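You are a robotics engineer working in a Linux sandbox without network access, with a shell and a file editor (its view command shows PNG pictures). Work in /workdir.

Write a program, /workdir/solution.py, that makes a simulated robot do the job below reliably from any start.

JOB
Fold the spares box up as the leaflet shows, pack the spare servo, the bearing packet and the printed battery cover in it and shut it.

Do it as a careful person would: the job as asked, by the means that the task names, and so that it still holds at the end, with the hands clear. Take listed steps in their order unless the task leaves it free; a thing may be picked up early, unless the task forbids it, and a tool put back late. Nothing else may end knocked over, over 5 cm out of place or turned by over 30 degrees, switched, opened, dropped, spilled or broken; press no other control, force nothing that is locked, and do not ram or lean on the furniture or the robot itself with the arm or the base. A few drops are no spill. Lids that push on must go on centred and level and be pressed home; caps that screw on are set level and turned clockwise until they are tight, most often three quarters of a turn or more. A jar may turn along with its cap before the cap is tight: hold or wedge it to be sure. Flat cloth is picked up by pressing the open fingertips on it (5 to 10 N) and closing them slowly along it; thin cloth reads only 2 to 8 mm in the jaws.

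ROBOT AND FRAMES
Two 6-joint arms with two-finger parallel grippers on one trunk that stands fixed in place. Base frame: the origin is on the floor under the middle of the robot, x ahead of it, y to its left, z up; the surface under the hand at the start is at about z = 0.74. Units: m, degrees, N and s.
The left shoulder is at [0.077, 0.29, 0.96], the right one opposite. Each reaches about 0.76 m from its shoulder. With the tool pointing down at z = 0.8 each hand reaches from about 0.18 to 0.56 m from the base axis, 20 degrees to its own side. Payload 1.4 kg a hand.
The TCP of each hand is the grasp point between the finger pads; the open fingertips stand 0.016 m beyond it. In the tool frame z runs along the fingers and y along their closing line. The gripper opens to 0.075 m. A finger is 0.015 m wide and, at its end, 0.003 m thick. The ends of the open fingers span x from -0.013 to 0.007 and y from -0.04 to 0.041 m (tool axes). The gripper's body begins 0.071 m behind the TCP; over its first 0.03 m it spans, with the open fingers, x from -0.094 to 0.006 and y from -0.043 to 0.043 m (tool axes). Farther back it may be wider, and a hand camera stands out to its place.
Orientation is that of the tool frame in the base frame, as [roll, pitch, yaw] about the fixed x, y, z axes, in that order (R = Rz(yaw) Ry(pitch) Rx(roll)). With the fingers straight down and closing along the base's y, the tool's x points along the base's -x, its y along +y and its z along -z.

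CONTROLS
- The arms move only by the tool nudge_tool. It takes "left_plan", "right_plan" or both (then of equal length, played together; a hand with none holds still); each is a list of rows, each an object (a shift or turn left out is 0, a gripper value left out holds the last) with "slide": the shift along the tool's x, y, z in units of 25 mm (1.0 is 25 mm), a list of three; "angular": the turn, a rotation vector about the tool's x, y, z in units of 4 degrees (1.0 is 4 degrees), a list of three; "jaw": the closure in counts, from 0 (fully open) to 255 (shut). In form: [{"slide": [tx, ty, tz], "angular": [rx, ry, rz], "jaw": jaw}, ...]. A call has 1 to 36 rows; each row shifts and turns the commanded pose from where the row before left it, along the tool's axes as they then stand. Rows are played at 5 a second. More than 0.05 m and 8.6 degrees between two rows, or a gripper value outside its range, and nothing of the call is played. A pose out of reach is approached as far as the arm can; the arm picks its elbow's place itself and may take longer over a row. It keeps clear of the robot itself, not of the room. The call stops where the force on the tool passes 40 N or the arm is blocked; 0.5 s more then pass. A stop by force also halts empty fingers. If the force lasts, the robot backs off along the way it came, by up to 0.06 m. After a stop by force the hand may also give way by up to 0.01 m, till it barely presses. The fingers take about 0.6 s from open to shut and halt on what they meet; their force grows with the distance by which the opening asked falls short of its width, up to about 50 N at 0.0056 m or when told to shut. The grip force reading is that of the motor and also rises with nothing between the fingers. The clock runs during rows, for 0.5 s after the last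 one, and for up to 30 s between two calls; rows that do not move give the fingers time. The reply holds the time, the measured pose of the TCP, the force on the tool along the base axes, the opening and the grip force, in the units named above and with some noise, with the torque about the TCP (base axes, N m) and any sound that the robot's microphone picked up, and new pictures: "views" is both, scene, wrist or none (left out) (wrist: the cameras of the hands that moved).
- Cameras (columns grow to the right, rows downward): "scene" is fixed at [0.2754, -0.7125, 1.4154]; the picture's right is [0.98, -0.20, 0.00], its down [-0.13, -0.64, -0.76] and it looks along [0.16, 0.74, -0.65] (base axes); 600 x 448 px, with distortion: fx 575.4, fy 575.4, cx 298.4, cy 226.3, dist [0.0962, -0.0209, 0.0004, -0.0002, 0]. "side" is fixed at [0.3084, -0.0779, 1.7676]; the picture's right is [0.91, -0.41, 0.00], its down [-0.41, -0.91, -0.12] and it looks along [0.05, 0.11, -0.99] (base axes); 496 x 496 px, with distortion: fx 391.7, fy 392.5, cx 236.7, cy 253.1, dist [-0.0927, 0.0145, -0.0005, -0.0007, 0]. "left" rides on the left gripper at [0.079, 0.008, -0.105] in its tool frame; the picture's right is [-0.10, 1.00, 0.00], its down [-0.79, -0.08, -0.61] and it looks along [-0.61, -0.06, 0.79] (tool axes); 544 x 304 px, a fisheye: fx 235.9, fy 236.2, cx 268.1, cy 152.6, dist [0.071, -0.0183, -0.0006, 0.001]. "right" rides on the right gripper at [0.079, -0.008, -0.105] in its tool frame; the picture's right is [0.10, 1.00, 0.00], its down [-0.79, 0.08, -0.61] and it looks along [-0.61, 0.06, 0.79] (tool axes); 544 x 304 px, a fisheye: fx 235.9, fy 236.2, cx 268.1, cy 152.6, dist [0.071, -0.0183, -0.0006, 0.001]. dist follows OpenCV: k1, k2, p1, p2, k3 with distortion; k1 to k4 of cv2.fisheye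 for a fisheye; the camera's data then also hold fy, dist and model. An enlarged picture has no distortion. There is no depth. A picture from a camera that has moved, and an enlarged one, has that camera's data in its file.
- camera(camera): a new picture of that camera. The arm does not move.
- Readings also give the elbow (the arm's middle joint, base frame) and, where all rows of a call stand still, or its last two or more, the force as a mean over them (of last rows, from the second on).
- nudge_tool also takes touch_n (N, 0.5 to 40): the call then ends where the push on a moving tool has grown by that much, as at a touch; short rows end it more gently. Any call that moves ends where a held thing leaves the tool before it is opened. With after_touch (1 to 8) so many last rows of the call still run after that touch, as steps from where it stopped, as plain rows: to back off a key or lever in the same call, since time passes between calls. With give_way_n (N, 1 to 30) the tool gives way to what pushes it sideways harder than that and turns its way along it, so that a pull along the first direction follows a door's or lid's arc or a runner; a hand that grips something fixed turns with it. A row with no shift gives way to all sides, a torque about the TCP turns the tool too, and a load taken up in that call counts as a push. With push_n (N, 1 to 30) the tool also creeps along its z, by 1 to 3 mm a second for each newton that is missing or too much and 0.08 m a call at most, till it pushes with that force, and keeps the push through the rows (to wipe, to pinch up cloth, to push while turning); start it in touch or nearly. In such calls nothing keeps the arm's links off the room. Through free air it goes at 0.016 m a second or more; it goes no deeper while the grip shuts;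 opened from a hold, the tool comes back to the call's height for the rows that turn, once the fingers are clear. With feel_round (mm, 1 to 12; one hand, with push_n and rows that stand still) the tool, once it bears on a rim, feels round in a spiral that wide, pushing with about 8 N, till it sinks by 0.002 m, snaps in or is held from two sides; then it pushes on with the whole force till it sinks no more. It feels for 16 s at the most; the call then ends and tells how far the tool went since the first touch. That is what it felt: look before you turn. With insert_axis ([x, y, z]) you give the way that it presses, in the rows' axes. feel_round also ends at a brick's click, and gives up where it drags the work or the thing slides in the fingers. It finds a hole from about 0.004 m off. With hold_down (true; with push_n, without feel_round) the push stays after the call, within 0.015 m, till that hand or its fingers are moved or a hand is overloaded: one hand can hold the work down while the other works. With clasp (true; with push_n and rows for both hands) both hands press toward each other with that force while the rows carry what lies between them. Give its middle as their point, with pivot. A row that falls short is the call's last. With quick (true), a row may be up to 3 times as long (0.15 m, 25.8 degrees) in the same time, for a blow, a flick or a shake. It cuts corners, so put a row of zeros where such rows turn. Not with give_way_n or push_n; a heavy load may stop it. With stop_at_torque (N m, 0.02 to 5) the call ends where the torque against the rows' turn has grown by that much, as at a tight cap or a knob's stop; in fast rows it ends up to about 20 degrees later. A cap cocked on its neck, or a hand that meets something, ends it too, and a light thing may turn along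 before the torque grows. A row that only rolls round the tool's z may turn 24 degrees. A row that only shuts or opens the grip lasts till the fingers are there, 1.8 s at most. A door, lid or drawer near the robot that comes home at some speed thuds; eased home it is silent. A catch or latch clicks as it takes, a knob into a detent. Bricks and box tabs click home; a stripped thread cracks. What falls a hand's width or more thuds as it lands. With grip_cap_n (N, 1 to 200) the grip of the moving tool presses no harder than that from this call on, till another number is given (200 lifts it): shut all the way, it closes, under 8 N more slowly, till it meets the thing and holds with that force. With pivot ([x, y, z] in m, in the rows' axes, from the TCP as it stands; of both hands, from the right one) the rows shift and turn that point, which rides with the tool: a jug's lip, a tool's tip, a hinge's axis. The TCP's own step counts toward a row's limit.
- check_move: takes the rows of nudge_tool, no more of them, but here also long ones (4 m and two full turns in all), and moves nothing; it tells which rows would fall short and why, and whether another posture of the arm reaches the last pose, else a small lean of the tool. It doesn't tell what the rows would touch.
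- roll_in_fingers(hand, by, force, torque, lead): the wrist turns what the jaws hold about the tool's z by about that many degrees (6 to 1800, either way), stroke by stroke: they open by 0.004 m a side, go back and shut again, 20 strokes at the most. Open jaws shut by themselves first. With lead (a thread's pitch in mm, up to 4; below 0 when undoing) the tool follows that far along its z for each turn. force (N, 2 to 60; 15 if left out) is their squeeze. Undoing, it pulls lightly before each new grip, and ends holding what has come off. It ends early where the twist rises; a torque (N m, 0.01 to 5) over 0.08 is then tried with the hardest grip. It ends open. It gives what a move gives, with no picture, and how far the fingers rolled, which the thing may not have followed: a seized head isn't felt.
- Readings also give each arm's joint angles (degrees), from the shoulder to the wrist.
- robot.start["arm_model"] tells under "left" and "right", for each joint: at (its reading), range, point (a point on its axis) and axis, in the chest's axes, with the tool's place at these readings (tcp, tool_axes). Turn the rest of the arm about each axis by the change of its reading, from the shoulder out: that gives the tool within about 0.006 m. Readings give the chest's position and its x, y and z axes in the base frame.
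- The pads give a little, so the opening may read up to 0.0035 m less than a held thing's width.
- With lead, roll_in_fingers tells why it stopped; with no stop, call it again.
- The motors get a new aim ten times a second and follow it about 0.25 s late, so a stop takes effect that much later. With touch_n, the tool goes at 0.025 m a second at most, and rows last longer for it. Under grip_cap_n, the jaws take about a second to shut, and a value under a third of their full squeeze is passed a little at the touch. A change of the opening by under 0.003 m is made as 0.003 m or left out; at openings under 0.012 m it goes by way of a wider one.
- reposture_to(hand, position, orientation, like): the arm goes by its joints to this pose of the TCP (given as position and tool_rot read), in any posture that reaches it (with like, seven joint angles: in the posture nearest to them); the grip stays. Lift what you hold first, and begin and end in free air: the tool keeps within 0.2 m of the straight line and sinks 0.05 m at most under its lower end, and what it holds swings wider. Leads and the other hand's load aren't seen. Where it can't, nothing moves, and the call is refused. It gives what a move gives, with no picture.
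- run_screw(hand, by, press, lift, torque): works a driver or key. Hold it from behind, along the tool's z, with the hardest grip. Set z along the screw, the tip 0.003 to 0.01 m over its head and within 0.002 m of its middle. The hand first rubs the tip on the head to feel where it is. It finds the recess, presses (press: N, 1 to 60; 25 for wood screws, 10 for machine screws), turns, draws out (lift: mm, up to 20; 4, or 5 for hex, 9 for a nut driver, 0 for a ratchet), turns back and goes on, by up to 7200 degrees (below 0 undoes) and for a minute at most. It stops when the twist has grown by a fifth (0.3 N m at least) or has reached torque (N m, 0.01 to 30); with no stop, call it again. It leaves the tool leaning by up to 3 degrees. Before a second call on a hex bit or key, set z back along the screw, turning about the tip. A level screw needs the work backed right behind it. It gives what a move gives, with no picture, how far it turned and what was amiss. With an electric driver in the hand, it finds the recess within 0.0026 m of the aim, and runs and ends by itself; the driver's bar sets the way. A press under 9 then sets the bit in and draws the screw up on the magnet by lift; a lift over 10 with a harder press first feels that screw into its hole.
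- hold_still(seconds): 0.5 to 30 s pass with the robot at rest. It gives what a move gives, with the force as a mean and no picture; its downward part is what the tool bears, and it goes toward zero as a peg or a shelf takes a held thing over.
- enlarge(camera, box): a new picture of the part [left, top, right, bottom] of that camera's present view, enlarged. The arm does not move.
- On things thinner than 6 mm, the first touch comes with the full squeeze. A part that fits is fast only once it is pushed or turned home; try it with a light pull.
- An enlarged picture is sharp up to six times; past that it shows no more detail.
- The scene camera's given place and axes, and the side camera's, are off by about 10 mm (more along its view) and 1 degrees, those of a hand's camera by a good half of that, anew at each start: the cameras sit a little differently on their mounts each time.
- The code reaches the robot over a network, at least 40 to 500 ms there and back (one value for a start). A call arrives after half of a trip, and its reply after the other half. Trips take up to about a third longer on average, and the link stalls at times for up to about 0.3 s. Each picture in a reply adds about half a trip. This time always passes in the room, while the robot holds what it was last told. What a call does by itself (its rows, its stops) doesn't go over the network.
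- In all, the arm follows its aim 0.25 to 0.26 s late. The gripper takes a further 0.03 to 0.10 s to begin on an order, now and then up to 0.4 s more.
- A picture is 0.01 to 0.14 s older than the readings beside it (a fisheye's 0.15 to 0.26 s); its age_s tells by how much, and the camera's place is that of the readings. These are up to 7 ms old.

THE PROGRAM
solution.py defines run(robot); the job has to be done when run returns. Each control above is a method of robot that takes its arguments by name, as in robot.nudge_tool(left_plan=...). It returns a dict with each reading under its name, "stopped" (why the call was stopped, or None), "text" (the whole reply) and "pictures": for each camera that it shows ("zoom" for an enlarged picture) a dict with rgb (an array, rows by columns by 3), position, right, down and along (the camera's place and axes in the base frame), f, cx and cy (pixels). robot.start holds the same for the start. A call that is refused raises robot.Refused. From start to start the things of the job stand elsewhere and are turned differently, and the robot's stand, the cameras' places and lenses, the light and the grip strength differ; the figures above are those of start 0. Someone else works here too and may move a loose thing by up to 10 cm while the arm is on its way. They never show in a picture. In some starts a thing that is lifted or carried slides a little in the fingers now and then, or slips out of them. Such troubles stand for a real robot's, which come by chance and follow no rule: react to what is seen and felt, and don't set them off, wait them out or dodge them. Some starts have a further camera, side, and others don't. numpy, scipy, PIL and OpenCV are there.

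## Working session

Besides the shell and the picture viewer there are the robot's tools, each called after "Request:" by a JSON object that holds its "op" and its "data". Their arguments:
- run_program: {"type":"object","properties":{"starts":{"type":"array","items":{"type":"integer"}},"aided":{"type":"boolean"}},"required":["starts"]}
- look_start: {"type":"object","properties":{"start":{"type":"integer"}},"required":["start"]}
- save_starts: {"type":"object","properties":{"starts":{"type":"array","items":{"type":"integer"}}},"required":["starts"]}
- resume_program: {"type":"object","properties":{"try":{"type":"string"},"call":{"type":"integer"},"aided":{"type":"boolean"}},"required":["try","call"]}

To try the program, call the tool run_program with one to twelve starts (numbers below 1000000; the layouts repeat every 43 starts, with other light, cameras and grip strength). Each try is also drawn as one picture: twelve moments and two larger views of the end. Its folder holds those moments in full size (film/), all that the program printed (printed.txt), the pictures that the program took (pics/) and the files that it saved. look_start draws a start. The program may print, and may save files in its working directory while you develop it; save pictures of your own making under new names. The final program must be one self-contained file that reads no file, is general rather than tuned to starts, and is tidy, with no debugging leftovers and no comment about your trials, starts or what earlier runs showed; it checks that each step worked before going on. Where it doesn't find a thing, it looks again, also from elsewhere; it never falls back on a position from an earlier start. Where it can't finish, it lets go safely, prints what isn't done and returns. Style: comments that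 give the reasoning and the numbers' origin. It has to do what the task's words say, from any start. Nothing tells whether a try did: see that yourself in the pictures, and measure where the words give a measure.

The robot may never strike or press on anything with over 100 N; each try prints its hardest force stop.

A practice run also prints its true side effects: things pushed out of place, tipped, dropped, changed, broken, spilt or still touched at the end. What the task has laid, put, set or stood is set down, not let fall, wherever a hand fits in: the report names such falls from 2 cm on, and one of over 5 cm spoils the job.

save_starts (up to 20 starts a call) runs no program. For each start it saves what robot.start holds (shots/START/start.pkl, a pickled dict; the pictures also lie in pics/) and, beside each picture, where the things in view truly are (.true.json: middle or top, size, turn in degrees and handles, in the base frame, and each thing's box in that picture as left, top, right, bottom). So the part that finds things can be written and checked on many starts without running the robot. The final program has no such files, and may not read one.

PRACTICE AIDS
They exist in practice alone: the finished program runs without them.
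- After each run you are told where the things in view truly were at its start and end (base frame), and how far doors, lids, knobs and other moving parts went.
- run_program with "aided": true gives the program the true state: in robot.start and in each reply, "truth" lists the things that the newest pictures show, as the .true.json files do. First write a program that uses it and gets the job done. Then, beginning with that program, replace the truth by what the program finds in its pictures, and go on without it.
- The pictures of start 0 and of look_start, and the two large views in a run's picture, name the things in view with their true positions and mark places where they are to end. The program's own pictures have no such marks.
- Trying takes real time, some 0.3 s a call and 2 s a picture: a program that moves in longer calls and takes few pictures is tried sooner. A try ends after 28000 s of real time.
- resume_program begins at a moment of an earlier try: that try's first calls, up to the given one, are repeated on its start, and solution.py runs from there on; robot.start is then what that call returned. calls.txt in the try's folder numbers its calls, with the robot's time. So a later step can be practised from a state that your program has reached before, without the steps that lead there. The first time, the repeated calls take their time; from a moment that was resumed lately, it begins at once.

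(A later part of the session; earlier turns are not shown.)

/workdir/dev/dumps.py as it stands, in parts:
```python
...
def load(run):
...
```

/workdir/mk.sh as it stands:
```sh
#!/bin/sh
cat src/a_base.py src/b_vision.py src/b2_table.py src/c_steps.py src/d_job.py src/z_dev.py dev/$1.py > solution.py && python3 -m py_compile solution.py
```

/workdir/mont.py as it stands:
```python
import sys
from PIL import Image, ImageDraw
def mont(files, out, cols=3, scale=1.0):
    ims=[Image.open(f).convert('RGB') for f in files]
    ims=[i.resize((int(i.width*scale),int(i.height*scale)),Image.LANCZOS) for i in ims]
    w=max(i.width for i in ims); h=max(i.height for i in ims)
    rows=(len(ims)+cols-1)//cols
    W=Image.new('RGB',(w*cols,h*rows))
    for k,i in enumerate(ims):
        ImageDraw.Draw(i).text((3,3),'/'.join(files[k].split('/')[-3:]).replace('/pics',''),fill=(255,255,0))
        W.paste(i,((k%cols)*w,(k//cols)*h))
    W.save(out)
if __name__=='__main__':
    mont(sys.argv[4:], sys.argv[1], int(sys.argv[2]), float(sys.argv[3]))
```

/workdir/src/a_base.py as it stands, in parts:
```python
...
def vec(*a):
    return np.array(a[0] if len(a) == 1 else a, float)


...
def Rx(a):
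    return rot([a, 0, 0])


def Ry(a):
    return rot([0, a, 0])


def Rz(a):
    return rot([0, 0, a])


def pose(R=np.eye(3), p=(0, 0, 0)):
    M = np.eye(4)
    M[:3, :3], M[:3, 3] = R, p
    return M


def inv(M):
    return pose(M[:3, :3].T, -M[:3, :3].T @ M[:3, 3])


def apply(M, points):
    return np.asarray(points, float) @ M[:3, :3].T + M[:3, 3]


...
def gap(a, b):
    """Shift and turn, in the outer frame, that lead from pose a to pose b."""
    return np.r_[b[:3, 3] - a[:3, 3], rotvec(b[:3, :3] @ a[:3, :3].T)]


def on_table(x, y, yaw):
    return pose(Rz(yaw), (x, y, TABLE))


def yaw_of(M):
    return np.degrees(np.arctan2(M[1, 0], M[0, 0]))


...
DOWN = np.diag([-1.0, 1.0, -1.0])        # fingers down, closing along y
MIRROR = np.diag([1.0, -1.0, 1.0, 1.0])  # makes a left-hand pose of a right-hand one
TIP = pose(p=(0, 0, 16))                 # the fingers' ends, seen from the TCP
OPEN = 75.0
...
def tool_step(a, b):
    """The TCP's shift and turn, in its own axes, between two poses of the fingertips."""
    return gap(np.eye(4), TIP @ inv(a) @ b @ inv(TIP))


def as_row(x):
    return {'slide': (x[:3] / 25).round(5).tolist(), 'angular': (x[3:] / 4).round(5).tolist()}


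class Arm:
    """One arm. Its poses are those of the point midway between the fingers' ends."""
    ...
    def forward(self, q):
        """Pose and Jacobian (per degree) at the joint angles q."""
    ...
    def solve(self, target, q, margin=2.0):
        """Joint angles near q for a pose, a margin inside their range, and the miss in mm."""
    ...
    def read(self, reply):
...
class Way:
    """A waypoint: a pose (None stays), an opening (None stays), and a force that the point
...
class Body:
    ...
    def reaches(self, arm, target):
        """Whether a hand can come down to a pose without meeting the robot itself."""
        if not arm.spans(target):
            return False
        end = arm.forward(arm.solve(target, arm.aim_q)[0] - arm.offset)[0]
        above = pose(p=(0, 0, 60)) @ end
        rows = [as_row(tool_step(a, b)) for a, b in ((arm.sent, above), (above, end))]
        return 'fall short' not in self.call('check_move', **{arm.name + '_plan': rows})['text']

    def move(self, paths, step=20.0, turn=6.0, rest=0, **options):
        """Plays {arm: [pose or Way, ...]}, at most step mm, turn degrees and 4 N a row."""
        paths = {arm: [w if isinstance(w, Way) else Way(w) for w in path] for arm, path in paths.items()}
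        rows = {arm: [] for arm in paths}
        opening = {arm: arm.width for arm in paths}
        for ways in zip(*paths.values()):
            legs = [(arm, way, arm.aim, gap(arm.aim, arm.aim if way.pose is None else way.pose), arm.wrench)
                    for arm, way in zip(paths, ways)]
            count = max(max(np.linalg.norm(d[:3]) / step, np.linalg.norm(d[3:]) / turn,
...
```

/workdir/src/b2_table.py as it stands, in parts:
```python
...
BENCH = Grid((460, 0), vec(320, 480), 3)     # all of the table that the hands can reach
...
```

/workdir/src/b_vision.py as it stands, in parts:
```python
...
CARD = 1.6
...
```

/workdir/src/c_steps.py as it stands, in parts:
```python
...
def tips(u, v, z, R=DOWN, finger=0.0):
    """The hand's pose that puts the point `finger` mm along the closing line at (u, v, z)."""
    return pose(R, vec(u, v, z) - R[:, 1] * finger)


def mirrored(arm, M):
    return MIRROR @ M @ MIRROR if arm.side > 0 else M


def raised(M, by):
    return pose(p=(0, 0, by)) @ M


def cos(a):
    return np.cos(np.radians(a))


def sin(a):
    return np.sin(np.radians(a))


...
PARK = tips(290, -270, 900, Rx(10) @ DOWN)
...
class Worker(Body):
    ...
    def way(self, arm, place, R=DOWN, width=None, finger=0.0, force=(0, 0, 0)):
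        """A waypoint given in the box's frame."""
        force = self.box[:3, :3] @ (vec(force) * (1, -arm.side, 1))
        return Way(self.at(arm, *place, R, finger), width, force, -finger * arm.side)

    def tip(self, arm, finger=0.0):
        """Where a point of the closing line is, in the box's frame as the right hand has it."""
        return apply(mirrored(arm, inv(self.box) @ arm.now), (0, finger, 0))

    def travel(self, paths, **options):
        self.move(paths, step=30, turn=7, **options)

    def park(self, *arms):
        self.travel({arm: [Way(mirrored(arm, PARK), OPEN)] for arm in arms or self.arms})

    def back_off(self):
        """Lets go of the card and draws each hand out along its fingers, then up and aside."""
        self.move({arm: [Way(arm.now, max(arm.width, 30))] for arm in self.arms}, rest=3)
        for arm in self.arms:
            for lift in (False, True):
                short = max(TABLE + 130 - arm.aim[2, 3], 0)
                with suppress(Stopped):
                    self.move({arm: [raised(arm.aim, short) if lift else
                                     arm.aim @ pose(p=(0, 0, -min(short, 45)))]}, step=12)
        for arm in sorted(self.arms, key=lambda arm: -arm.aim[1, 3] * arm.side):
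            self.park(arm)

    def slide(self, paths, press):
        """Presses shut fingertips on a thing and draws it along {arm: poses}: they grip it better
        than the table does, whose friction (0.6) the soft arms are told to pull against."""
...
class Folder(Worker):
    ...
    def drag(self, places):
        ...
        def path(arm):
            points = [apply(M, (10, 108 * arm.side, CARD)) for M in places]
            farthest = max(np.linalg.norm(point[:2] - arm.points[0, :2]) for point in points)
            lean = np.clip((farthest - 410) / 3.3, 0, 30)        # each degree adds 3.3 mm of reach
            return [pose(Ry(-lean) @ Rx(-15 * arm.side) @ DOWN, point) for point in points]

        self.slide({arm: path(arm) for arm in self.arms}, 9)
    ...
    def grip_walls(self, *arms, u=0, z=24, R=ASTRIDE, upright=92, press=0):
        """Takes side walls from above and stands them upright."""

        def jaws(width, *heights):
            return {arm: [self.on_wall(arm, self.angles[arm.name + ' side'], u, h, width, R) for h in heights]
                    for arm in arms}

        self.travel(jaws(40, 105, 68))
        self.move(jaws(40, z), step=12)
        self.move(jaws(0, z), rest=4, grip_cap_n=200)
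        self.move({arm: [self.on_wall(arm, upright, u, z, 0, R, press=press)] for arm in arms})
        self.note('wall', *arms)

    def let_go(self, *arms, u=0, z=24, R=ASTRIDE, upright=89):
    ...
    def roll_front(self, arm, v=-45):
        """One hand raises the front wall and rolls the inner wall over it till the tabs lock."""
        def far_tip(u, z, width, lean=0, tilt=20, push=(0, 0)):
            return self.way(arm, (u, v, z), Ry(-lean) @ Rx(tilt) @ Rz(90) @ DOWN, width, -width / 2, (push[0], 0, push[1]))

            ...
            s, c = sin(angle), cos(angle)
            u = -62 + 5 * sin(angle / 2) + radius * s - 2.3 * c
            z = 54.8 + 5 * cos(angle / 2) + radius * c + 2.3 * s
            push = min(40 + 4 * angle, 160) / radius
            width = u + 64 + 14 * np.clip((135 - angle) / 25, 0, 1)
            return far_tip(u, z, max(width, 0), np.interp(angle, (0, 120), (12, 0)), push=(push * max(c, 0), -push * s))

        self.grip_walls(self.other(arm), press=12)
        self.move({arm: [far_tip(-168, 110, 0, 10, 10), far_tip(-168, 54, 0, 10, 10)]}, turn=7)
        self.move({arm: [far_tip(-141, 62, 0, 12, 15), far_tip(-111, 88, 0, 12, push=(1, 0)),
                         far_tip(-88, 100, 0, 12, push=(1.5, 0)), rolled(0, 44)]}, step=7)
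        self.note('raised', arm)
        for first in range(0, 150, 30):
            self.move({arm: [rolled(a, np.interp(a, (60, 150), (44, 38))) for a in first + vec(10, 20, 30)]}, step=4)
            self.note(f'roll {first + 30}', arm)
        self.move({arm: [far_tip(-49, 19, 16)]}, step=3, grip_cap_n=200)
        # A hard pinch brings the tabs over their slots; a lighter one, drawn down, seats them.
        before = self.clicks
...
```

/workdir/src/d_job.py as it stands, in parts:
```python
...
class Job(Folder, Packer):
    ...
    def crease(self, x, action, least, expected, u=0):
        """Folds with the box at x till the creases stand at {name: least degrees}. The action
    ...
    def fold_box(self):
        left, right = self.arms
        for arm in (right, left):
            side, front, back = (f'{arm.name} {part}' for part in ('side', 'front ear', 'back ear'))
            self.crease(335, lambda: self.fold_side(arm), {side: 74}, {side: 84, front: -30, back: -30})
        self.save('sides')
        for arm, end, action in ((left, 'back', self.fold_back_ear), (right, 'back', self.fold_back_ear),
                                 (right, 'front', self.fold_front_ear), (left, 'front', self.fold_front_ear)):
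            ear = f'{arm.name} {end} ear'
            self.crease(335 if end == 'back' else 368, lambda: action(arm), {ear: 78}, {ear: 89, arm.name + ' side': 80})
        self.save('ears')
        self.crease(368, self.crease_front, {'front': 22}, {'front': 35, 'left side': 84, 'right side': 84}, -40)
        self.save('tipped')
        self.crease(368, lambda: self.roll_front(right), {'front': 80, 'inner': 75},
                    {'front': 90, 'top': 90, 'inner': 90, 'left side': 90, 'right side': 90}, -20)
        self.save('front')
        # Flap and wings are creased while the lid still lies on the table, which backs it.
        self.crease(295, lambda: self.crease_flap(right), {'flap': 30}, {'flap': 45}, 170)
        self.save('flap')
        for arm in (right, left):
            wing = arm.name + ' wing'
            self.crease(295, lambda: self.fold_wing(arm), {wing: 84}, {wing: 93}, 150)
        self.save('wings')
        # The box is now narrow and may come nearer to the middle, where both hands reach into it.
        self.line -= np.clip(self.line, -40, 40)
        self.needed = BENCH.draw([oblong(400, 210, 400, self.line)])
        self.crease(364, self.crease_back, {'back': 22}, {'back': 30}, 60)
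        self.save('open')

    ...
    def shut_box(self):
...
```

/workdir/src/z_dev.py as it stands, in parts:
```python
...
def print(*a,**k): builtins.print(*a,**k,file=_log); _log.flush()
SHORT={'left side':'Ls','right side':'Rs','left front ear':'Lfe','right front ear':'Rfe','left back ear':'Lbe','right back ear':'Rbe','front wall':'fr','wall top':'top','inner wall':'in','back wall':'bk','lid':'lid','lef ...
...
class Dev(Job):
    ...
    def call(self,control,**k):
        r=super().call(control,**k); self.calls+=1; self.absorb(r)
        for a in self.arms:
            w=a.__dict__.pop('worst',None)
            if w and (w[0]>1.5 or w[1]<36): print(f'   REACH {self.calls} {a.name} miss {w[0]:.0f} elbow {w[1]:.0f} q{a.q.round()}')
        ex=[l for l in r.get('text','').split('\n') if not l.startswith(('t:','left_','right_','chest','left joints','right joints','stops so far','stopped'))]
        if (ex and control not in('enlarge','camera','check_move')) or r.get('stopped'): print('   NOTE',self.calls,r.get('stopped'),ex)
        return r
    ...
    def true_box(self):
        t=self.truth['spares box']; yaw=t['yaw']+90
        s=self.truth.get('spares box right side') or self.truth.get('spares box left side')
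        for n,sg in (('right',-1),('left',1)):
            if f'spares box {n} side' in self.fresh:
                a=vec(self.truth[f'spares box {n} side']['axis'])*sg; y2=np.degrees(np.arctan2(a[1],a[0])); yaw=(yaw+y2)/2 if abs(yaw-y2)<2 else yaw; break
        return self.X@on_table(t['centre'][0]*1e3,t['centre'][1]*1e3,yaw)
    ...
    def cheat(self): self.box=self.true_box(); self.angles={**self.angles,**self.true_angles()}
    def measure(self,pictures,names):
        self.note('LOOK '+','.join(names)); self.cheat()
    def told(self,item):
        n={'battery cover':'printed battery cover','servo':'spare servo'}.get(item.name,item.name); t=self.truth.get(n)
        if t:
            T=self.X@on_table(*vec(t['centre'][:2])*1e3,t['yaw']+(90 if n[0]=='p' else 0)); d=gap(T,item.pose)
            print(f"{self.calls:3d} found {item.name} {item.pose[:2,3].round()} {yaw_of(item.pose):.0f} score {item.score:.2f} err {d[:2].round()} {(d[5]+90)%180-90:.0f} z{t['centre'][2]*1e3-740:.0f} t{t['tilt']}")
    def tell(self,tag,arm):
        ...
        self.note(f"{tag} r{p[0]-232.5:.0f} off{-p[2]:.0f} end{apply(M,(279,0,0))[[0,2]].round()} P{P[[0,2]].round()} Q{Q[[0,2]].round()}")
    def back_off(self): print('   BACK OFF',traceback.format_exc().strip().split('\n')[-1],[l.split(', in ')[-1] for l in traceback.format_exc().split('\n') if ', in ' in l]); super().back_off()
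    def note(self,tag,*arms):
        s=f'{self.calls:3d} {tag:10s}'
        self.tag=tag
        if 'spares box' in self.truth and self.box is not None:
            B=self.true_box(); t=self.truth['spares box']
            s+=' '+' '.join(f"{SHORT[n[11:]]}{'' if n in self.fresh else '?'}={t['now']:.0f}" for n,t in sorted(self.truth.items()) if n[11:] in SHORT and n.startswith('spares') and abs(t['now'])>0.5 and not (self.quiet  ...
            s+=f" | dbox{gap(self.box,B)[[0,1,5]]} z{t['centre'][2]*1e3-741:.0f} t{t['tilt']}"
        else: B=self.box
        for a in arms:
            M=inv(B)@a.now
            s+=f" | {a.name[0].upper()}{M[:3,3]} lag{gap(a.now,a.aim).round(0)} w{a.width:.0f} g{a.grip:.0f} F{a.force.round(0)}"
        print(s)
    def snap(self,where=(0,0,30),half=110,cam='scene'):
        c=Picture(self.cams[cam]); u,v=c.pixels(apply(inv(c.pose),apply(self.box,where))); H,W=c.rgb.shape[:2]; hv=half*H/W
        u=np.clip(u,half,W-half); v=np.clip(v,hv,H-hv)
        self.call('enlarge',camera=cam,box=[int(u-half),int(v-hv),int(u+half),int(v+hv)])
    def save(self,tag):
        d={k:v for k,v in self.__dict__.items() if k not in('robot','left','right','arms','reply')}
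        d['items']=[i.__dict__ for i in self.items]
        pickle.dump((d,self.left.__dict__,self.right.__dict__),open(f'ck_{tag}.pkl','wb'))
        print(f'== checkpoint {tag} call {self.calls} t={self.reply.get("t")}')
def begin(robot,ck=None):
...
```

View /tmp/a.png

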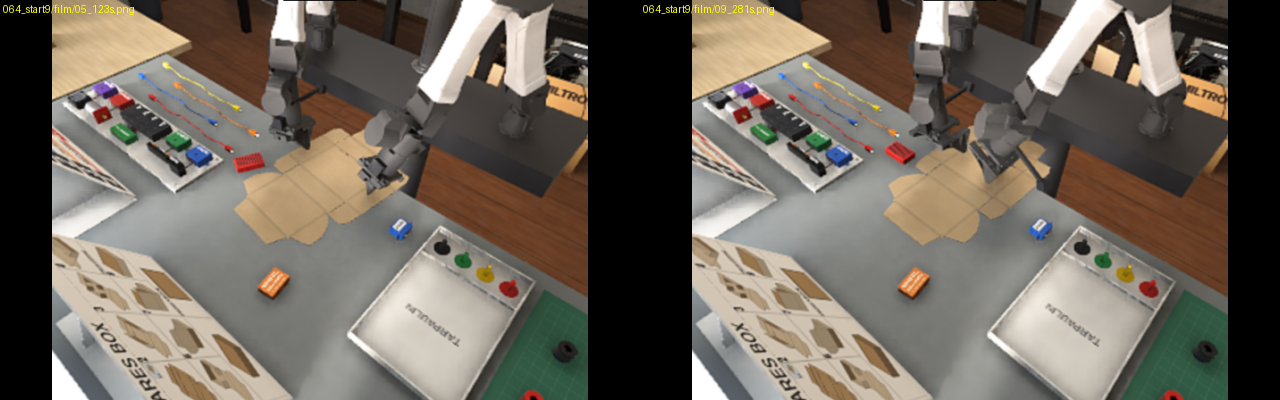

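```bash
cd /workdir; python3 - <<'E'
s=open('src/z_dev.py').read()
a=s.index("    def note(self,tag,*arms):"); b=s.index("    def snap(")
s=s[:a]+'''    def note(self,tag,*arms):
        s=f'{self.calls} {tag}'; self.tag=tag; B=self.box
        if 'spares box' in self.truth:
            B=self.true_box(); t=self.truth['spares box']; last=self.__dict__.setdefault('last',{})
            for n,e in sorted(self.truth.items()):
                if n.startswith('spares') and n[11:] in SHORT and n in self.fresh and abs(e['now']-last.get(n,0))>(0.7 if abs(e['now'])<5 else 2.5):
                    s+=f" {SHORT[n[11:]]}{e['now']:.0f}"; last[n]=e['now']
            d=gap(self.box,B)[[0,1,5]]
            if np.abs(d).max()>1.9: s+=f" db{d.round()}"
            if t['tilt']>1: s+=f" t{t['tilt']}"
        for a in arms:
            M=inv(B)@a.now; lag=gap(a.now,a.aim)[:3]
            s+=f" |{a.name[0].upper()}{M[:3,3].round()}"+(f" lag{lag.round()}" if np.abs(lag).max()>4 else '')+f" w{a.width:.0f} F{a.force.round()}"
        print(s)
'''+s[b:]
s=s.replace("""print('   NOTE',self.calls,r.get('stopped'),ex)""","""print('   NOTE',self.calls,(r.get('stopped') or '')[:90],' '.join(ex).replace('approached as far as the arm can','')[:150])""")
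s=s.replace("""print('   BACK OFF',traceback.format_exc().strip().split('\\n')[-1],[l.split(', in ')[-1] for l in traceback.format_exc().split('\\n') if ', in ' in l])""","""print('   BACK OFF',[l.split(', in ')[-1] for l in traceback.format_exc().split('\\n') if ', in ' in l][-3:-1],traceback.format_exc().strip().split('\\n')[-1][19:50])""")
s=s.replace("""print(f"{self.calls:3d} found {item.name} {item.pose[:2,3].round()} {yaw_of(item.pose):.0f} score {item.score:.2f} err {d[:2].round()} {(d[5]+90)%180-90:.0f} z{t['centre'][2]*1e3-740:.0f} t{t['tilt']}")""",
"""print(f"{self.calls} {item.name.split()[-1]} {item.pose[:2,3].round()} {yaw_of(item.pose):.0f} s{item.score:.2f} e{d[:2].round()}{(d[5]+90)%180-90:.0f}"+(f" t{t['tilt']}" if t['tilt']>5 else ''))""")
s=s.replace("self.note('LOOK '+','.join(names)); self.cheat()","self.note('LOOK'); self.cheat()")
s=s.replace("""print(f'== checkpoint {tag} call {self.calls} t={self.reply.get("t")}')""","""print(f'== {tag} {self.calls} t={self.reply.get("t")}')""")
open('src/z_dev.py','w').write(s)
E
cat > dev/x18.py <<'E'
def experiment(robot):
    j=begin(robot,'/workdir/runs/064_start9/ck_placed.pkl'); L,R=j.arms
    Rh = Rx(30) @ Rz(90) @ DOWN
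    j.travel({L: [j.way(L, p, Rh, 56) for p in ((10, -70, 110), (10, -40, 50), (10, -40, 12))]}); j.note('above',L)
    for z in (8,6,4,2,0): j.move({L: [j.way(L, (10, -40, z), Rh)]}, step=3,rest=2); j.note(f'z{z}',L)
    for f in (5,10,15): j.move({L: [j.way(L, (10, -40, 0), Rh, force=(0, 0, -f))]},rest=2); j.note(f'f{f}',L)
    arm=R; u=0; hinge=86; depth=54; length=120
    def finger(angle, radius, tilt, along=0.0, across=0.0, down=0.0, width=OPEN):
        c, s = cos(angle), sin(angle)
        return j.way(arm, (u, -hinge - radius * c, radius * s), Rx(tilt) @ DOWN, width, -width / 2, (0, along * c + across * s, across * c - along * s - down))
    def n(t): j.note(f'{t} tip{j.tip(arm,-OPEN/2)}',arm)
    j.travel({arm: [finger(40, depth + 45, 9)]})
    for out in (5,10):
        j.move({arm: [finger(14, depth + 4+out, 9)]},rest=2); n('a')
        j.move({arm: [finger(0, depth + out, 9)]}, step=3,rest=2); n('b')
        j.move({arm: [finger(0, depth + out, 9, down=4)]}, step=3,rest=2); n('c'); j.call('camera',camera='right')
        j.move({arm: [finger(0, depth, 9, along=8, down=4)]}, step=2, rest=1); n('d'); j.call('camera',camera='right')
        for a in (5, 12, 19):
            j.move({arm: [finger(a, depth, 9 + 0.6 * a, along=7, across=length / depth * min(a / 13, 1))]}, turn=8); n(a)
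        j.move({arm: [finger(40, depth + 20, 15)]})
E
./mk.sh x18
```

```text
(no output)
```

Request:
{"op": "resume_program", "data": {"try": "064_start9", "call": 71, "aided": true}}

```text
start 9: the program ran to its end; ended at 199 s after 11 calls; force stops 1, the hardest at 41 N; side effects: spares box is still touched; picture: runs/065_start9/film.png
truly, at the start (base frame, m): spares box middle [0.466, 0.041, 0.741], turned -115.0 degrees; spare servo middle [0.406, 0.229, 0.751], turned -3.0 degrees; spares box inside top [0.467, 0.041, 0.742], turned -115.0 degrees; bearing packet middle [0.695, 0.123, 0.749], turned -173.0 degrees; printed battery cover middle [0.487, -0.18, 0.749], turned 62.0 degrees; spares box right front ear middle [0.338, -0.023, 0.741], turned to -0.0 degrees (shut 90.0, open 0.0); spares box right side middle [0.418, -0.061, 0.741], turned to -0.0 degrees (shut 90.0, open 0.0); spares box left front ear middle [0.433, 0.181, 0.741], turned to -0.0 degrees (shut 90.0, open 0.0); spares box inner wall middle [0.332, 0.104, 0.741], turned to -0.0 degrees (shut 90.0, open 0.0); spares box front wall middle [0.385, 0.079, 0.741], turned to -0.0 degrees (shut 90.0, open 0.0); spares box wall top middle [0.359, 0.091, 0.741], turned to -0.0 degrees (shut 90.0, open 0.0); spares box right back ear middle [0.499, -0.098, 0.741], turned to 0.0 degrees (shut 90.0, open 0.0); orange plug middle [0.395, -0.262, 0.746], turned -90.0 degrees; spares box left side middle [0.514, 0.144, 0.741], turned to -0.0 degrees (shut 90.0, open 0.0); spares box back wall middle [0.547, 0.004, 0.741], turned to -0.0 degrees (shut 90.0, open 0.0); red plug middle [0.485, -0.262, 0.746], turned -90.0 degrees
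truly, at the end (base frame, m): spares box middle [0.332, 0.008, 0.741], turned -91.0 degrees; spare servo middle [0.408, 0.239, 0.75], turned -1.0 degrees; spares box inside top [0.333, 0.008, 0.742], turned -91.0 degrees; bearing packet middle [0.695, 0.123, 0.749], turned -173.0 degrees; printed battery cover middle [0.448, -0.184, 0.749], turned 178.0 degrees; spares box left front ear middle [0.245, 0.123, 0.742], turned to 0.3 degrees (shut 90.0, open 0.0); spares box left side middle [0.334, 0.121, 0.741], turned to 1.1 degrees (shut 90.0, open 0.0); spares box front wall middle [0.243, 0.01, 0.741], turned to -0.2 degrees (shut 90.0, open 0.0); spares box wall top middle [0.213, 0.011, 0.741], turned to -0.0 degrees (shut 90.0, open 0.0); spares box inner wall middle [0.184, 0.011, 0.741], turned to -0.0 degrees (shut 90.0, open 0.0); spares box left back ear middle [0.423, 0.119, 0.742], turned to 0.2 degrees (shut 90.0, open 0.0); spares box back wall middle [0.421, 0.006, 0.741], turned to -0.0 degrees (shut 90.0, open 0.0); spares box right front ear middle [0.24, -0.103, 0.741], turned to 0.1 degrees (shut 90.0, open 0.0); orange plug middle [0.395, -0.262, 0.746], turned -90.0 degrees; spares box right side middle [0.329, -0.105, 0.741], turned to 0.0 degrees (shut 90.0, open 0.0); yellow plug middle [0.35, -0.382, 0.746], turned -90.0 degrees
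truly, parts that move: spares box right front ear turns from 90 (shut) to 0 (open) degrees: -0 at the start, -0 to 0.1 on the way, 0.1 at the end; spares box right side turns from 90 (shut) to 0 (open) degrees: -0 at the start, -0 to -0 on the way, 0 at the end; spares box left front ear turns from 90 (shut) to 0 (open) degrees: -0 at the start, -0 to 0.3 on the way, 0.3 at the end; spares box inner wall turns from 90 (shut) to 0 (open) degrees: -0 at the start, -0 to -0 on the way, -0 at the end; spares box front wall turns from 90 (shut) to 0 (open) degrees: -0 at the start, -0.2 to -0 on the way, -0.2 at the end; spares box wall top turns from 90 (shut) to 0 (open) degrees: -0 at the start, -0 to -0 on the way, -0 at the end; spares box right back ear turns from 90 (shut) to 0 (open) degrees: 0 at the start, 0 to 0.2 on the way, 0.2 at the end; spares box left side turns from 90 (shut) to 0 (open) degrees: -0 at the start, -0 to 1.1 on the way, 1.1 at the end
```

```bash
cd /workdir; ./lg; ls runs/065*/pics
```

```text
# runs/065_start9
75 resumed
76 above Ls1 |L[-50 74 8] lag[ 59 -35 4] w55 F[-1 4 31]
77 z8 |L[-51 74 6] lag[ 60 -36 2] w55 F[-1 4 32]
78 z6 |L[-53 75 5] lag[ 61 -36 1] w55 F[-2 4 33]
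79 z4 |L[-53 74 5] lag[ 61 -36 -1] w55 F[-1 6 34]
80 z2 db[ 1 -2 0] |L[-53 75 4] lag[ 61 -36 -2] w55 F[-2 6 36]
81 z0 db[ 1 -2 0] |L[-53 75 4] lag[ 61 -36 -4] w55 F[-2 6 37]
 NOTE 82 stopped in row 2 (left hand): the force on the tool passed its limit at 41 N (the readings 
Traceback (most recent call last):
 File "solution.py", line 1693, in run
 try: experiment(robot)
 ~~~~~~~~~~^^^^^^^
 File "solution.py", line 1702, in experiment
 for f in (5,10,15): j.move({L: [j.way(L, (10, -40, 0), Rh, force=(0, 0, -f))]},rest=2); j.note(f'f{f}',L)
 ~~~~~~^^^^^^^^^^^^^^^^^^^^^^^^^^^^^^^^^^^^^^^^^^^^^^^^^^^^^^^^^^^^
 File "solution.py", line 292, in move
 raise Stopped(reply['stopped'] or 'out of reach')
<run_path>.Stopped: stopped in row 2 (left hand): the force on the tool passed its limit at 41 N (the readings are from after the stop); the commanded pose is now the measured one

096_left.json
096_left.png
097_right.json
097_right.png
098_side.json
098_side.png
099_scene.json
099_scene.png
```

```bash
cd /workdir
cat dev/dry.py; cat /tmp/t4.py
```

```text
"""dry run: IK only. usage: from dry import *"""
import os,pickle,sys
os.chdir('/tmp')
src=''.join(open(f'/workdir/src/{n}.py').read() for n in ('a_base','b_vision','b2_table','c_steps','d_job'))
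exec(src,globals())
np.set_printoptions(precision=1,suppress=True,linewidth=200)
_row=Arm.row
def _checked(self,target,wrench):
    q,miss=self.solve(target,self.aim_q); self.trace.append((miss,q[2],np.minimum(q-self.range[:,0],self.range[:,1]-q).min(),*target[:3,3])); return _row(self,target,wrench)
Arm.row=_checked
class Dry(Job):
    def __init__(s,start=6):
        class Rb: pass
        r=Rb(); r.start=pickle.load(open(f'/workdir/shots/{start}/start.pkl','rb')); Job.__init__(s,r); s.out=[]
        for a in s.arms: a.trace=[]
    def call(s,control,**k):
        for a in s.arms: a.q=a.aim_q.copy(); a.reading=a.forward(a.q)[0]
        s.reply={'stopped':None,'text':''}; return s.reply
    def note(s,tag,*a):
        for a in s.arms:
            if a.trace:
                t=vec(a.trace); a.trace=[]
                if t[:,0].max()>1 or t[:,1].min()<45 or t[:,2].min()<6: s.out.append(f'{tag[:10]}:{a.name[0]} miss{t[:,0].max():.0f} el{t[:,1].min():.0f} lim{t[:,2].min():.0f}')
    def cheat(s): pass
    def snap(s,*a): pass
    def true_angles(s): return {'back':90,'flap':90}
    def true_box(s): return s.box
    def tell(s,tag,*a): s.note(tag)
    def save(s,tag): s.note(tag); s.out.append(f'[{tag}]')
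    def view_from(s,places): s.travel({a:[Way(M,OPEN)] for a,M in places.items()}); s.note('view'); return []
    def measure(s,*a): pass
import sys; sys.path.insert(0,'/workdir/dev')
from dry import *
for line in (-80,-40,15):
    j=Dry(); j.line=line; j.box=on_table(335,line,0); j.items=[]; j.table=None; j.needed=np.zeros(BENCH.shape,bool); j.park()
    j.fold_box(); j.shut_box(); print(line,' | '.join(j.out))
```

```bash
cd /workdir; python3 - <<'E'
s=open('src/a_base.py').read()
s=s.replace('''    def move(self, paths, step''','''    def reposture(self, arm, target):
        """Sends an arm to a pose in absolute terms. After a row that fell short, that is the only
        way to know its command again."""
        q, _ = arm.solve(target, arm.q0)
        sent = arm.forward(q - arm.offset)[0]
        tcp = sent @ inv(TIP)
        self.call('reposture_to', hand=arm.name, position=(tcp[:3, 3] / 1e3).tolist(),
                  orientation=Rotation.from_matrix(tcp[:3, :3]).as_euler('xyz', degrees=True).tolist(),
                  like=np.insert(q - arm.offset, 2, 0).tolist())
        arm.command = sent, target, q, np.zeros(6), np.zeros(6)

    def move(self, paths, step''')
open('src/a_base.py','w').write(s)
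s=open('src/c_steps.py').read()
s=s.replace('''        for arm in sorted(self.arms, key=lambda arm: -arm.aim[1, 3] * arm.side):
            self.park(arm)
''','''        for arm in sorted(self.arms, key=lambda arm: -arm.aim[1, 3] * arm.side):
            with suppress(Stopped):
                self.travel({arm: [Way(raised(mirrored(arm, PARK), 40), OPEN)]})
            self.reposture(arm, mirrored(arm, PARK))
''')
s=s.replace('''            points = [apply(M, (10, 108 * arm.side, CARD)) for M in places]
            farthest = max(np.linalg.norm(point[:2] - arm.points[0, :2]) for point in points)
            lean = np.clip((farthest - 410) / 3.3, 0, 30)        # each degree adds 3.3 mm of reach
            return [pose(Ry(-lean) @ Rx(-15 * arm.side) @ DOWN, point) for point in points]
''','''            points = vec([apply(M, (10, 108 * arm.side, CARD)) for M in places])
            far = np.linalg.norm(points[:, :2] - arm.points[0, :2], axis=1)
            leans = np.clip((far - 410) / 3.3, 0, 30)            # each degree adds 3.3 mm of reach
            return [pose(Ry(-lean) @ Rx(-15 * arm.side) @ DOWN, point) for lean, point in zip(leans, points)]
''')
s=s.replace("[far_tip(-168, 110, 0, 10, 10), far_tip(-168, 54, 0, 10, 10)]","[far_tip(-168, 110, 0, 0, 10), far_tip(-168, 54, 0, 0, 10)]")
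s=s.replace("far_tip(-141, 62, 0, 12, 15)","far_tip(-141, 62, 0, 6, 15)")
s=s.replace('''        self.note('wall', *arms)
''','''        if press:                        # the box slides a little with the hand that leans on it
            self.box = pose(p=(0, gap(arms[0].aim, arms[0].now)[1], 0)) @ self.box
        self.note('wall', *arms)
''')
open('src/c_steps.py','w').write(s)
s=open('src/d_job.py').read()
s=s.replace("self.crease(368, lambda: self.roll_front(right)","self.crease(392, lambda: self.roll_front(right)")
open('src/d_job.py','w').write(s)
E
cat > dev/x19.py <<'E'
import copy
class Dry(Job):
    def call(s,control,**k):
        for a in s.arms: a.q=a.aim_q.copy(); a.reading=a.forward(a.q)[0]
        s.reply={'stopped':None,'text':''}; return s.reply
    def move(s,paths,**k):
        for a in s.arms: a.rec=[]
        Job.move(s,paths,**k)
        import inspect; fn=[f.function for f in inspect.stack() if f.function not in('move','travel','play','<lambda>')][0]
        for a in s.arms:
            for M in a.rec: s.rows.append((fn,a.name,M))
    def note(s,*a): pass
    tell=save=measure=note
    def view_from(s,places): s.travel({a:[Way(M,OPEN)] for a,M in places.items()}); return []
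_r2=Arm.row
def _rec2(self,t,w):
    x=_r2(self,t,w); self.__dict__.setdefault('rec',[]).append(self.sent); return x
def experiment(robot):
    j=begin(robot,'/workdir/runs/064_start0/ck_cal.pkl')
    Arm.row=_rec2; d=Dry(robot) if False else None
    class Rb: start=pickle.load(open('/workdir/shots/0/start.pkl','rb'))
    d=Dry(Rb); d.rows=[]; d.line=0; d.box=on_table(335,0,0); d.items=[]; d.table=None; d.needed=np.zeros(BENCH.shape,bool); d.park(); d.fold_box(); d.shut_box(); Arm.row=_r2
    P=vec([(79,0,-121),(95,0,-140),(-94,0,-100),(0,45,-100),(0,-45,-100),(0,0,-180),(0,0,-260)])
    def prox(M):
        p=apply(M,P); return np.hypot(np.maximum(p[:,0]-170,0),np.maximum(p[:,2]-835,0)).min()
    best={}
    for fn,n,M in d.rows:
        if (fn,n) not in best or prox(M)<best[fn,n][0]: best[fn,n]=(prox(M),M)
    for (fn,n),(p,M) in sorted(best.items(),key=lambda e:e[1][0])[:14]:
        arm=j.left if n=='left' else j.right
        def ok(dx):
            E=pose(p=(-dx,0,0))@M; A=raised(E,80); rows=[as_row(tool_step(a,b)) for a,b in ((arm.sent,A),(A,E))]
            t=robot.check_move(**{n+'_plan':rows})['text']; return 'fall short' not in t,t
        lo,hi=-32,96; t=''
        while hi-lo>4:
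            m=(lo+hi)/2; o,tt=ok(m)
            if o: lo=m
            else: hi=m; t=tt
        print(fn,n,f'proxy {p:.0f} margin {lo:.0f}',M[:3,3].round(),'body' in t)
    for a in j.arms:
        j.travel({a:[raised(mirrored(a,PARK),40)]}); j.reposture(a,mirrored(a,PARK)); print(gap(a.now,a.aim),j.reply['text'][:0])
        for p in ((340,-200,850),(300,-120,900),(400,-250,830)):
            j.travel({a:[mirrored(a,tips(*p))]}); print('  ',gap(a.now,a.aim))
        j.park(a)
E
./mk.sh x19
```

```text
(no output)
```

Request:
{"op": "resume_program", "data": {"try": "064_start0", "call": 20, "aided": true}}

```text
start 0: the program ran to its end; ended at 134 s after 86 calls; force stops 0; side effects: none; picture: runs/066_start0/film.png
truly, at the start (base frame, m): spares box middle [0.364, -0.033, 0.741], turned -106.0 degrees; spare servo middle [0.254, 0.191, 0.75], turned -93.0 degrees; spares box inside top [0.365, -0.034, 0.742], turned -106.0 degrees; bearing packet middle [0.397, 0.179, 0.749], turned -88.0 degrees; printed battery cover middle [0.354, -0.241, 0.749], turned -85.0 degrees; spares box left front ear middle [0.31, 0.1, 0.741], turned to -0.0 degrees (shut 90.0, open 0.0); spares box left side middle [0.395, 0.075, 0.741], turned to -0.0 degrees (shut 90.0, open 0.0); spares box right side middle [0.332, -0.142, 0.741], turned to -0.0 degrees (shut 90.0, open 0.0); spares box right front ear middle [0.247, -0.117, 0.741], turned to -0.0 degrees (shut 90.0, open 0.0); spares box front wall middle [0.278, -0.009, 0.741], turned to -0.0 degrees (shut 90.0, open 0.0); spares box wall top middle [0.25, 0.0, 0.741], turned to -0.0 degrees (shut 90.0, open 0.0); spares box inner wall middle [0.222, 0.008, 0.741], turned to -0.0 degrees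 (shut 90.0, open 0.0); spares box right back ear middle [0.417, -0.166, 0.741], turned to 0.0 degrees (shut 90.0, open 0.0); spares box left back ear middle [0.48, 0.05, 0.741], turned to 0.0 degrees (shut 90.0, open 0.0); spares box back wall middle [0.449, -0.058, 0.741], turned to -0.0 degrees (shut 90.0, open 0.0); orange plug middle [0.295, -0.312, 0.746], turned -90.0 degrees
truly, at the end (base frame, m): spares box middle [0.364, -0.033, 0.741], turned -106.0 degrees; spare servo middle [0.254, 0.191, 0.75], turned -93.0 degrees; spares box inside top [0.365, -0.034, 0.742], turned -106.0 degrees; bearing packet middle [0.397, 0.179, 0.749], turned -88.0 degrees; printed battery cover middle [0.354, -0.241, 0.749], turned -85.0 degrees; orange plug middle [0.295, -0.312, 0.746], turned -90.0 degrees; red plug middle [0.385, -0.312, 0.746], turned -90.0 degrees; yellow plug middle [0.25, -0.432, 0.746], turned -90.0 degrees; white tray middle [0.415, 0.355, 0.758], turned -90.0 degrees; spares box right side middle [0.332, -0.142, 0.741], turned to -0.0 degrees (shut 90.0, open 0.0); blue plug middle [0.34, -0.432, 0.746], turned -90.0 degrees; spares box left front ear middle [0.31, 0.1, 0.741], turned to -0.0 degrees (shut 90.0, open 0.0); spares box right front ear middle [0.247, -0.117, 0.741], turned to -0.0 degrees (shut 90.0, open 0.0); spares box right back ear middle [0.417, -0.166, 0.741], turned to 0.0 degrees (shut 90.0, open 0.0); spares box left side middle [0.395, 0.075, 0.741], turned to -0.0 degrees (shut 90.0, open 0.0); spares box right lid wing middle [0.506, -0.182, 0.741], turned to 0.0 degrees (shut 90.0, open 0.0)
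truly, parts that move: spares box left front ear turns from 90 (shut) to 0 (open) degrees: -0 at the start, -0 to -0 on the way, -0 at the end; spares box left side turns from 90 (shut) to 0 (open) degrees: -0 at the start, -0 to -0 on the way, -0 at the end; spares box right side turns from 90 (shut) to 0 (open) degrees: -0 at the start, -0 to -0 on the way, -0 at the end; spares box right front ear turns from 90 (shut) to 0 (open) degrees: -0 at the start, -0 to -0 on the way, -0 at the end; spares box front wall turns from 90 (shut) to 0 (open) degrees: -0 at the start, -0 to -0 on the way, -0 at the end; spares box wall top turns from 90 (shut) to 0 (open) degrees: -0 at the start, -0 to -0 on the way, -0 at the end; spares box inner wall turns from 90 (shut) to 0 (open) degrees: -0 at the start, -0 to -0 on the way, -0 at the end; spares box right back ear turns from 90 (shut) to 0 (open) degrees: 0 at the start, 0 to 0 on the way, 0 at the end
```

```bash
cd /workdir; ./lg
```

```text
# runs/066_start0
24 resumed
swing_lid left proxy 23 margin -4 [286 -55 784] True
tip_over left proxy 32 margin 32 [370 94 794] True
tip_over right proxy 32 margin 32 [370 -94 794] True
let_go right proxy 41 margin 40 [380 -90 764] True
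grip_walls right proxy 41 margin 40 [380 -89 764] True
turn_ear right proxy 43 margin 64 [ 264 -114 754] True
turn_ear left proxy 43 margin 64 [264 114 754] True
roll_front right proxy 52 margin -4 [222 -49 787] True
tuck_flap left proxy 54 margin 36 [302 -10 836] True
fold_up right proxy 72 margin 72 [328 -40 729] True
fold_up left proxy 72 margin 68 [328 40 729] True
view_from right proxy 73 margin 92 [387 -86 864] False
lifted right proxy 75 margin 76 [ 328 -112 732] True
lifted left proxy 75 margin 76 [328 112 732] True
[-2.1 0.1 -4.4 -0.1 1.1 0.3] 
 [-1 -0.7 2.4 0.3 0.2 -0.1]
 [ 1.8 -0.4 -0.4 0.3 -0.1 0 ]
 [ 0.8 -0.1 1.4 -0.3 -0.1 0 ]
[-0.9 -0.1 -4.1 0.1 0.4 0.1] 
 [ 0.8 0.2 0.8 -0.1 -0.3 0.1]
 [ 2.4 0.6 0.5 -0.2 0 -0.1]
 [ 1.8 0.4 2 0.3 -0.2 -0.1]
```

```bash
cd /workdir; python3 - <<'E'
import json,glob,pickle,numpy as np
for s in range(20):
    T={}
    for f in glob.glob(f'shots/{s}/pics/*.true.json'):
        d=json.load(open(f)); d=d if isinstance(d,list) else d.get('things',d)
        for t in d: T[t['name']]=t
    tr=T.get('white tray',{}).get('centre',[0,0]); 
    far=[(n,np.round(np.array(t['centre'][:2])*1e3).astype(int).tolist(),np.round(np.array(t.get('size',[0]))*1e3).astype(int).tolist()) for n,t in T.items() if 'centre' in t and t['centre'][0]>0.6 and abs(t['centre'][1])<0.22 and not n.startswith('spares box')]
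    print(s,int(tr[0]*1e3),int(tr[1]*1e3),int(T['spares box']['centre'][0]*1e3),far)
E
python3 - <<'E'
import sys; sys.path.insert(0,'/workdir/dev')
from dry import *
import glob
for f in sorted(glob.glob('/workdir/runs/064*/ck_cal.pkl')):
    d=pickle.load(open(f,'rb'))[0]; t=d['table']; x,y=BENCH.points[:,0,0],BENCH.points[0,:,1]
    print(f[-22:],[(int(v),int(x[t[:,np.argmin(abs(y-v))]].max())) for v in (-150,-80,0,80,150)], x.max())
E
```

```text
0 0 0 364 []
1 0 0 391 []
2 365 355 308 []
3 365 405 349 []
4 0 0 331 []
5 515 255 477 []
6 465 405 373 []
7 365 355 383 []
8 0 0 336 []
9 0 0 466 [('bearing packet', [695, 123], [56, 38, 18])]
10 415 305 414 []
11 0 0 369 []
12 0 0 367 []
13 0 0 373 []
14 415 355 328 []
15 365 355 380 []
16 0 0 360 []
17 0 0 362 []
18 0 0 339 []
19 0 0 408 []
/064_start0/ck_cal.pkl [(-150, 719), (-80, 716), (0, 779), (80, 737), (150, 758)] 779.0
/064_start7/ck_cal.pkl [(-150, 656), (-80, 659), (0, 662), (80, 671), (150, 668)] 779.0
/064_start9/ck_cal.pkl [(-150, 779), (-80, 779), (0, 779), (80, 779), (150, 779)] 779.0
```

```bash
cd /workdir; ls shots/7/pics; python3 mont.py /tmp/a.png 2 1.0 shots/7/pics/*scene.png runs/064_start7/film/11*.png
```

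```text
000_left.json
000_left.png
000_left.true.json
000_right.json
000_right.png
000_right.true.json
000_scene.json
000_scene.png
000_scene.true.json
000_side.json
000_side.png
000_side.true.json
```

View /tmp/a.png

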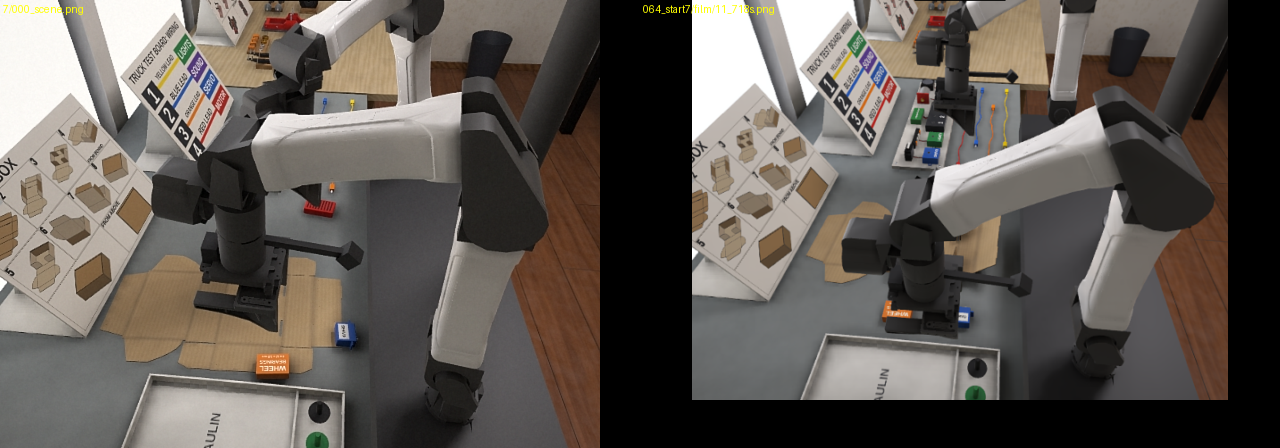

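```bash
cd /workdir
cat > dev/x19.py <<'E'
def experiment(robot):
    j=begin(robot,'/workdir/runs/064_start0/ck_cal.pkl')
    def ok(arm,E):
        A=raised(E,80); rows=[as_row(tool_step(a,b)) for a,b in ((arm.sent,A),(A,E))]
        return 'fall short' not in robot.check_move(**{arm.name+'_plan':rows})['text']
    def least(arm,f,lo,hi):
        while hi-lo>3:
            m=(lo+hi)/2
            if ok(arm,f(m)): hi=m
            else: lo=m
        return round(hi)
    for lean,tilt in ((10,10),(0,10),(-10,10),(0,-10),(0,30),(-20,10)):
        R=Ry(-lean)@Rx(tilt)@Rz(90)@DOWN
        print('lean',lean,'tilt',tilt,'min x at z',[(z,least(j.right,lambda x:tips(x,-45,740+z,R),150,278)) for z in (45,60,75,90)])
    for pitch,tilt in ((42,28),(42,10),(36,28),(42,45)):
        R=Ry(-pitch)@Rx(tilt)@Rz(90)@DOWN
        print('pitch',pitch,'tilt',tilt,[(z,least(j.left,lambda x:MIRROR@tips(x,58,740+z,R)@MIRROR,220,348)) for z in (46,56)])
E
./mk.sh x19
```

```text
(no output)
```

Request:
{"op": "resume_program", "data": {"try": "064_start0", "call": 20, "aided": true}}

```text
start 0: the program ran to its end; ended at 144 s after 196 calls; force stops 0; side effects: none; picture: runs/067_start0/film.png
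truly, at the start (base frame, m): spares box middle [0.364, -0.033, 0.741], turned -106.0 degrees; spare servo middle [0.254, 0.191, 0.75], turned -93.0 degrees; spares box inside top [0.365, -0.034, 0.742], turned -106.0 degrees; bearing packet middle [0.397, 0.179, 0.749], turned -88.0 degrees; printed battery cover middle [0.354, -0.241, 0.749], turned -85.0 degrees; spares box left front ear middle [0.31, 0.1, 0.741], turned to -0.0 degrees (shut 90.0, open 0.0); spares box left side middle [0.395, 0.075, 0.741], turned to -0.0 degrees (shut 90.0, open 0.0); spares box right side middle [0.332, -0.142, 0.741], turned to -0.0 degrees (shut 90.0, open 0.0); spares box right front ear middle [0.247, -0.117, 0.741], turned to -0.0 degrees (shut 90.0, open 0.0); spares box front wall middle [0.278, -0.009, 0.741], turned to -0.0 degrees (shut 90.0, open 0.0); spares box wall top middle [0.25, 0.0, 0.741], turned to -0.0 degrees (shut 90.0, open 0.0); spares box inner wall middle [0.222, 0.008, 0.741], turned to -0.0 degrees (shut 90.0, open 0.0); spares box right back ear middle [0.417, -0.166, 0.741], turned to 0.0 degrees (shut 90.0, open 0.0); spares box left back ear middle [0.48, 0.05, 0.741], turned to 0.0 degrees (shut 90.0, open 0.0); spares box back wall middle [0.449, -0.058, 0.741], turned to -0.0 degrees (shut 90.0, open 0.0); orange plug middle [0.295, -0.312, 0.746], turned -90.0 degrees
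truly, at the end (base frame, m): spares box middle [0.364, -0.033, 0.741], turned -106.0 degrees; spare servo middle [0.254, 0.191, 0.75], turned -93.0 degrees; spares box inside top [0.365, -0.034, 0.742], turned -106.0 degrees; bearing packet middle [0.397, 0.179, 0.749], turned -88.0 degrees; printed battery cover middle [0.354, -0.241, 0.749], turned -85.0 degrees; orange plug middle [0.295, -0.312, 0.746], turned -90.0 degrees; red plug middle [0.385, -0.312, 0.746], turned -90.0 degrees; white tray middle [0.415, 0.355, 0.758], turned -90.0 degrees; spares box right side middle [0.332, -0.142, 0.741], turned to -0.0 degrees (shut 90.0, open 0.0); yellow plug middle [0.25, -0.432, 0.746], turned -90.0 degrees; blue plug middle [0.34, -0.432, 0.746], turned -90.0 degrees; spares box right front ear middle [0.247, -0.117, 0.741], turned to -0.0 degrees (shut 90.0, open 0.0); spares box left front ear middle [0.31, 0.1, 0.741], turned to -0.0 degrees (shut 90.0, open 0.0); spares box right back ear middle [0.417, -0.166, 0.741], turned to 0.0 degrees (shut 90.0, open 0.0); spares box left side middle [0.395, 0.075, 0.741], turned to -0.0 degrees (shut 90.0, open 0.0); spares box right lid wing middle [0.506, -0.182, 0.741], turned to 0.0 degrees (shut 90.0, open 0.0)
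truly, parts that move: spares box left front ear turns from 90 (shut) to 0 (open) degrees: -0 at the start, -0 to -0 on the way, -0 at the end; spares box left side turns from 90 (shut) to 0 (open) degrees: -0 at the start, -0 to -0 on the way, -0 at the end; spares box right side turns from 90 (shut) to 0 (open) degrees: -0 at the start, -0 to -0 on the way, -0 at the end; spares box right front ear turns from 90 (shut) to 0 (open) degrees: -0 at the start, -0 to -0 on the way, -0 at the end; spares box front wall turns from 90 (shut) to 0 (open) degrees: -0 at the start, -0 to -0 on the way, -0 at the end; spares box wall top turns from 90 (shut) to 0 (open) degrees: -0 at the start, -0 to -0 on the way, -0 at the end; spares box inner wall turns from 90 (shut) to 0 (open) degrees: -0 at the start, -0 to -0 on the way, -0 at the end; spares box right back ear turns from 90 (shut) to 0 (open) degrees: 0 at the start, 0 to 0 on the way, 0 at the end
```

```bash
cd /workdir; ./lg
```

```text
# runs/067_start0
24 resumed
lean 10 tilt 10 min x at z [(45, 240), (60, 236), (75, 226), (90, 216)]
lean 0 tilt 10 min x at z [(45, 228), (60, 222), (75, 216), (90, 210)]
lean -10 tilt 10 min x at z [(45, 212), (60, 210), (75, 206), (90, 204)]
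lean 0 tilt -10 min x at z [(45, 228), (60, 226), (75, 216), (90, 210)]
lean 0 tilt 30 min x at z [(45, 228), (60, 224), (75, 216), (90, 210)]
lean -20 tilt 10 min x at z [(45, 204), (60, 204), (75, 204), (90, 204)]
pitch 42 tilt 28 [(46, 290), (56, 290)]
pitch 42 tilt 10 [(46, 278), (56, 278)]
pitch 36 tilt 28 [(46, 284), (56, 284)]
pitch 42 tilt 45 [(46, 296), (56, 296)]
```

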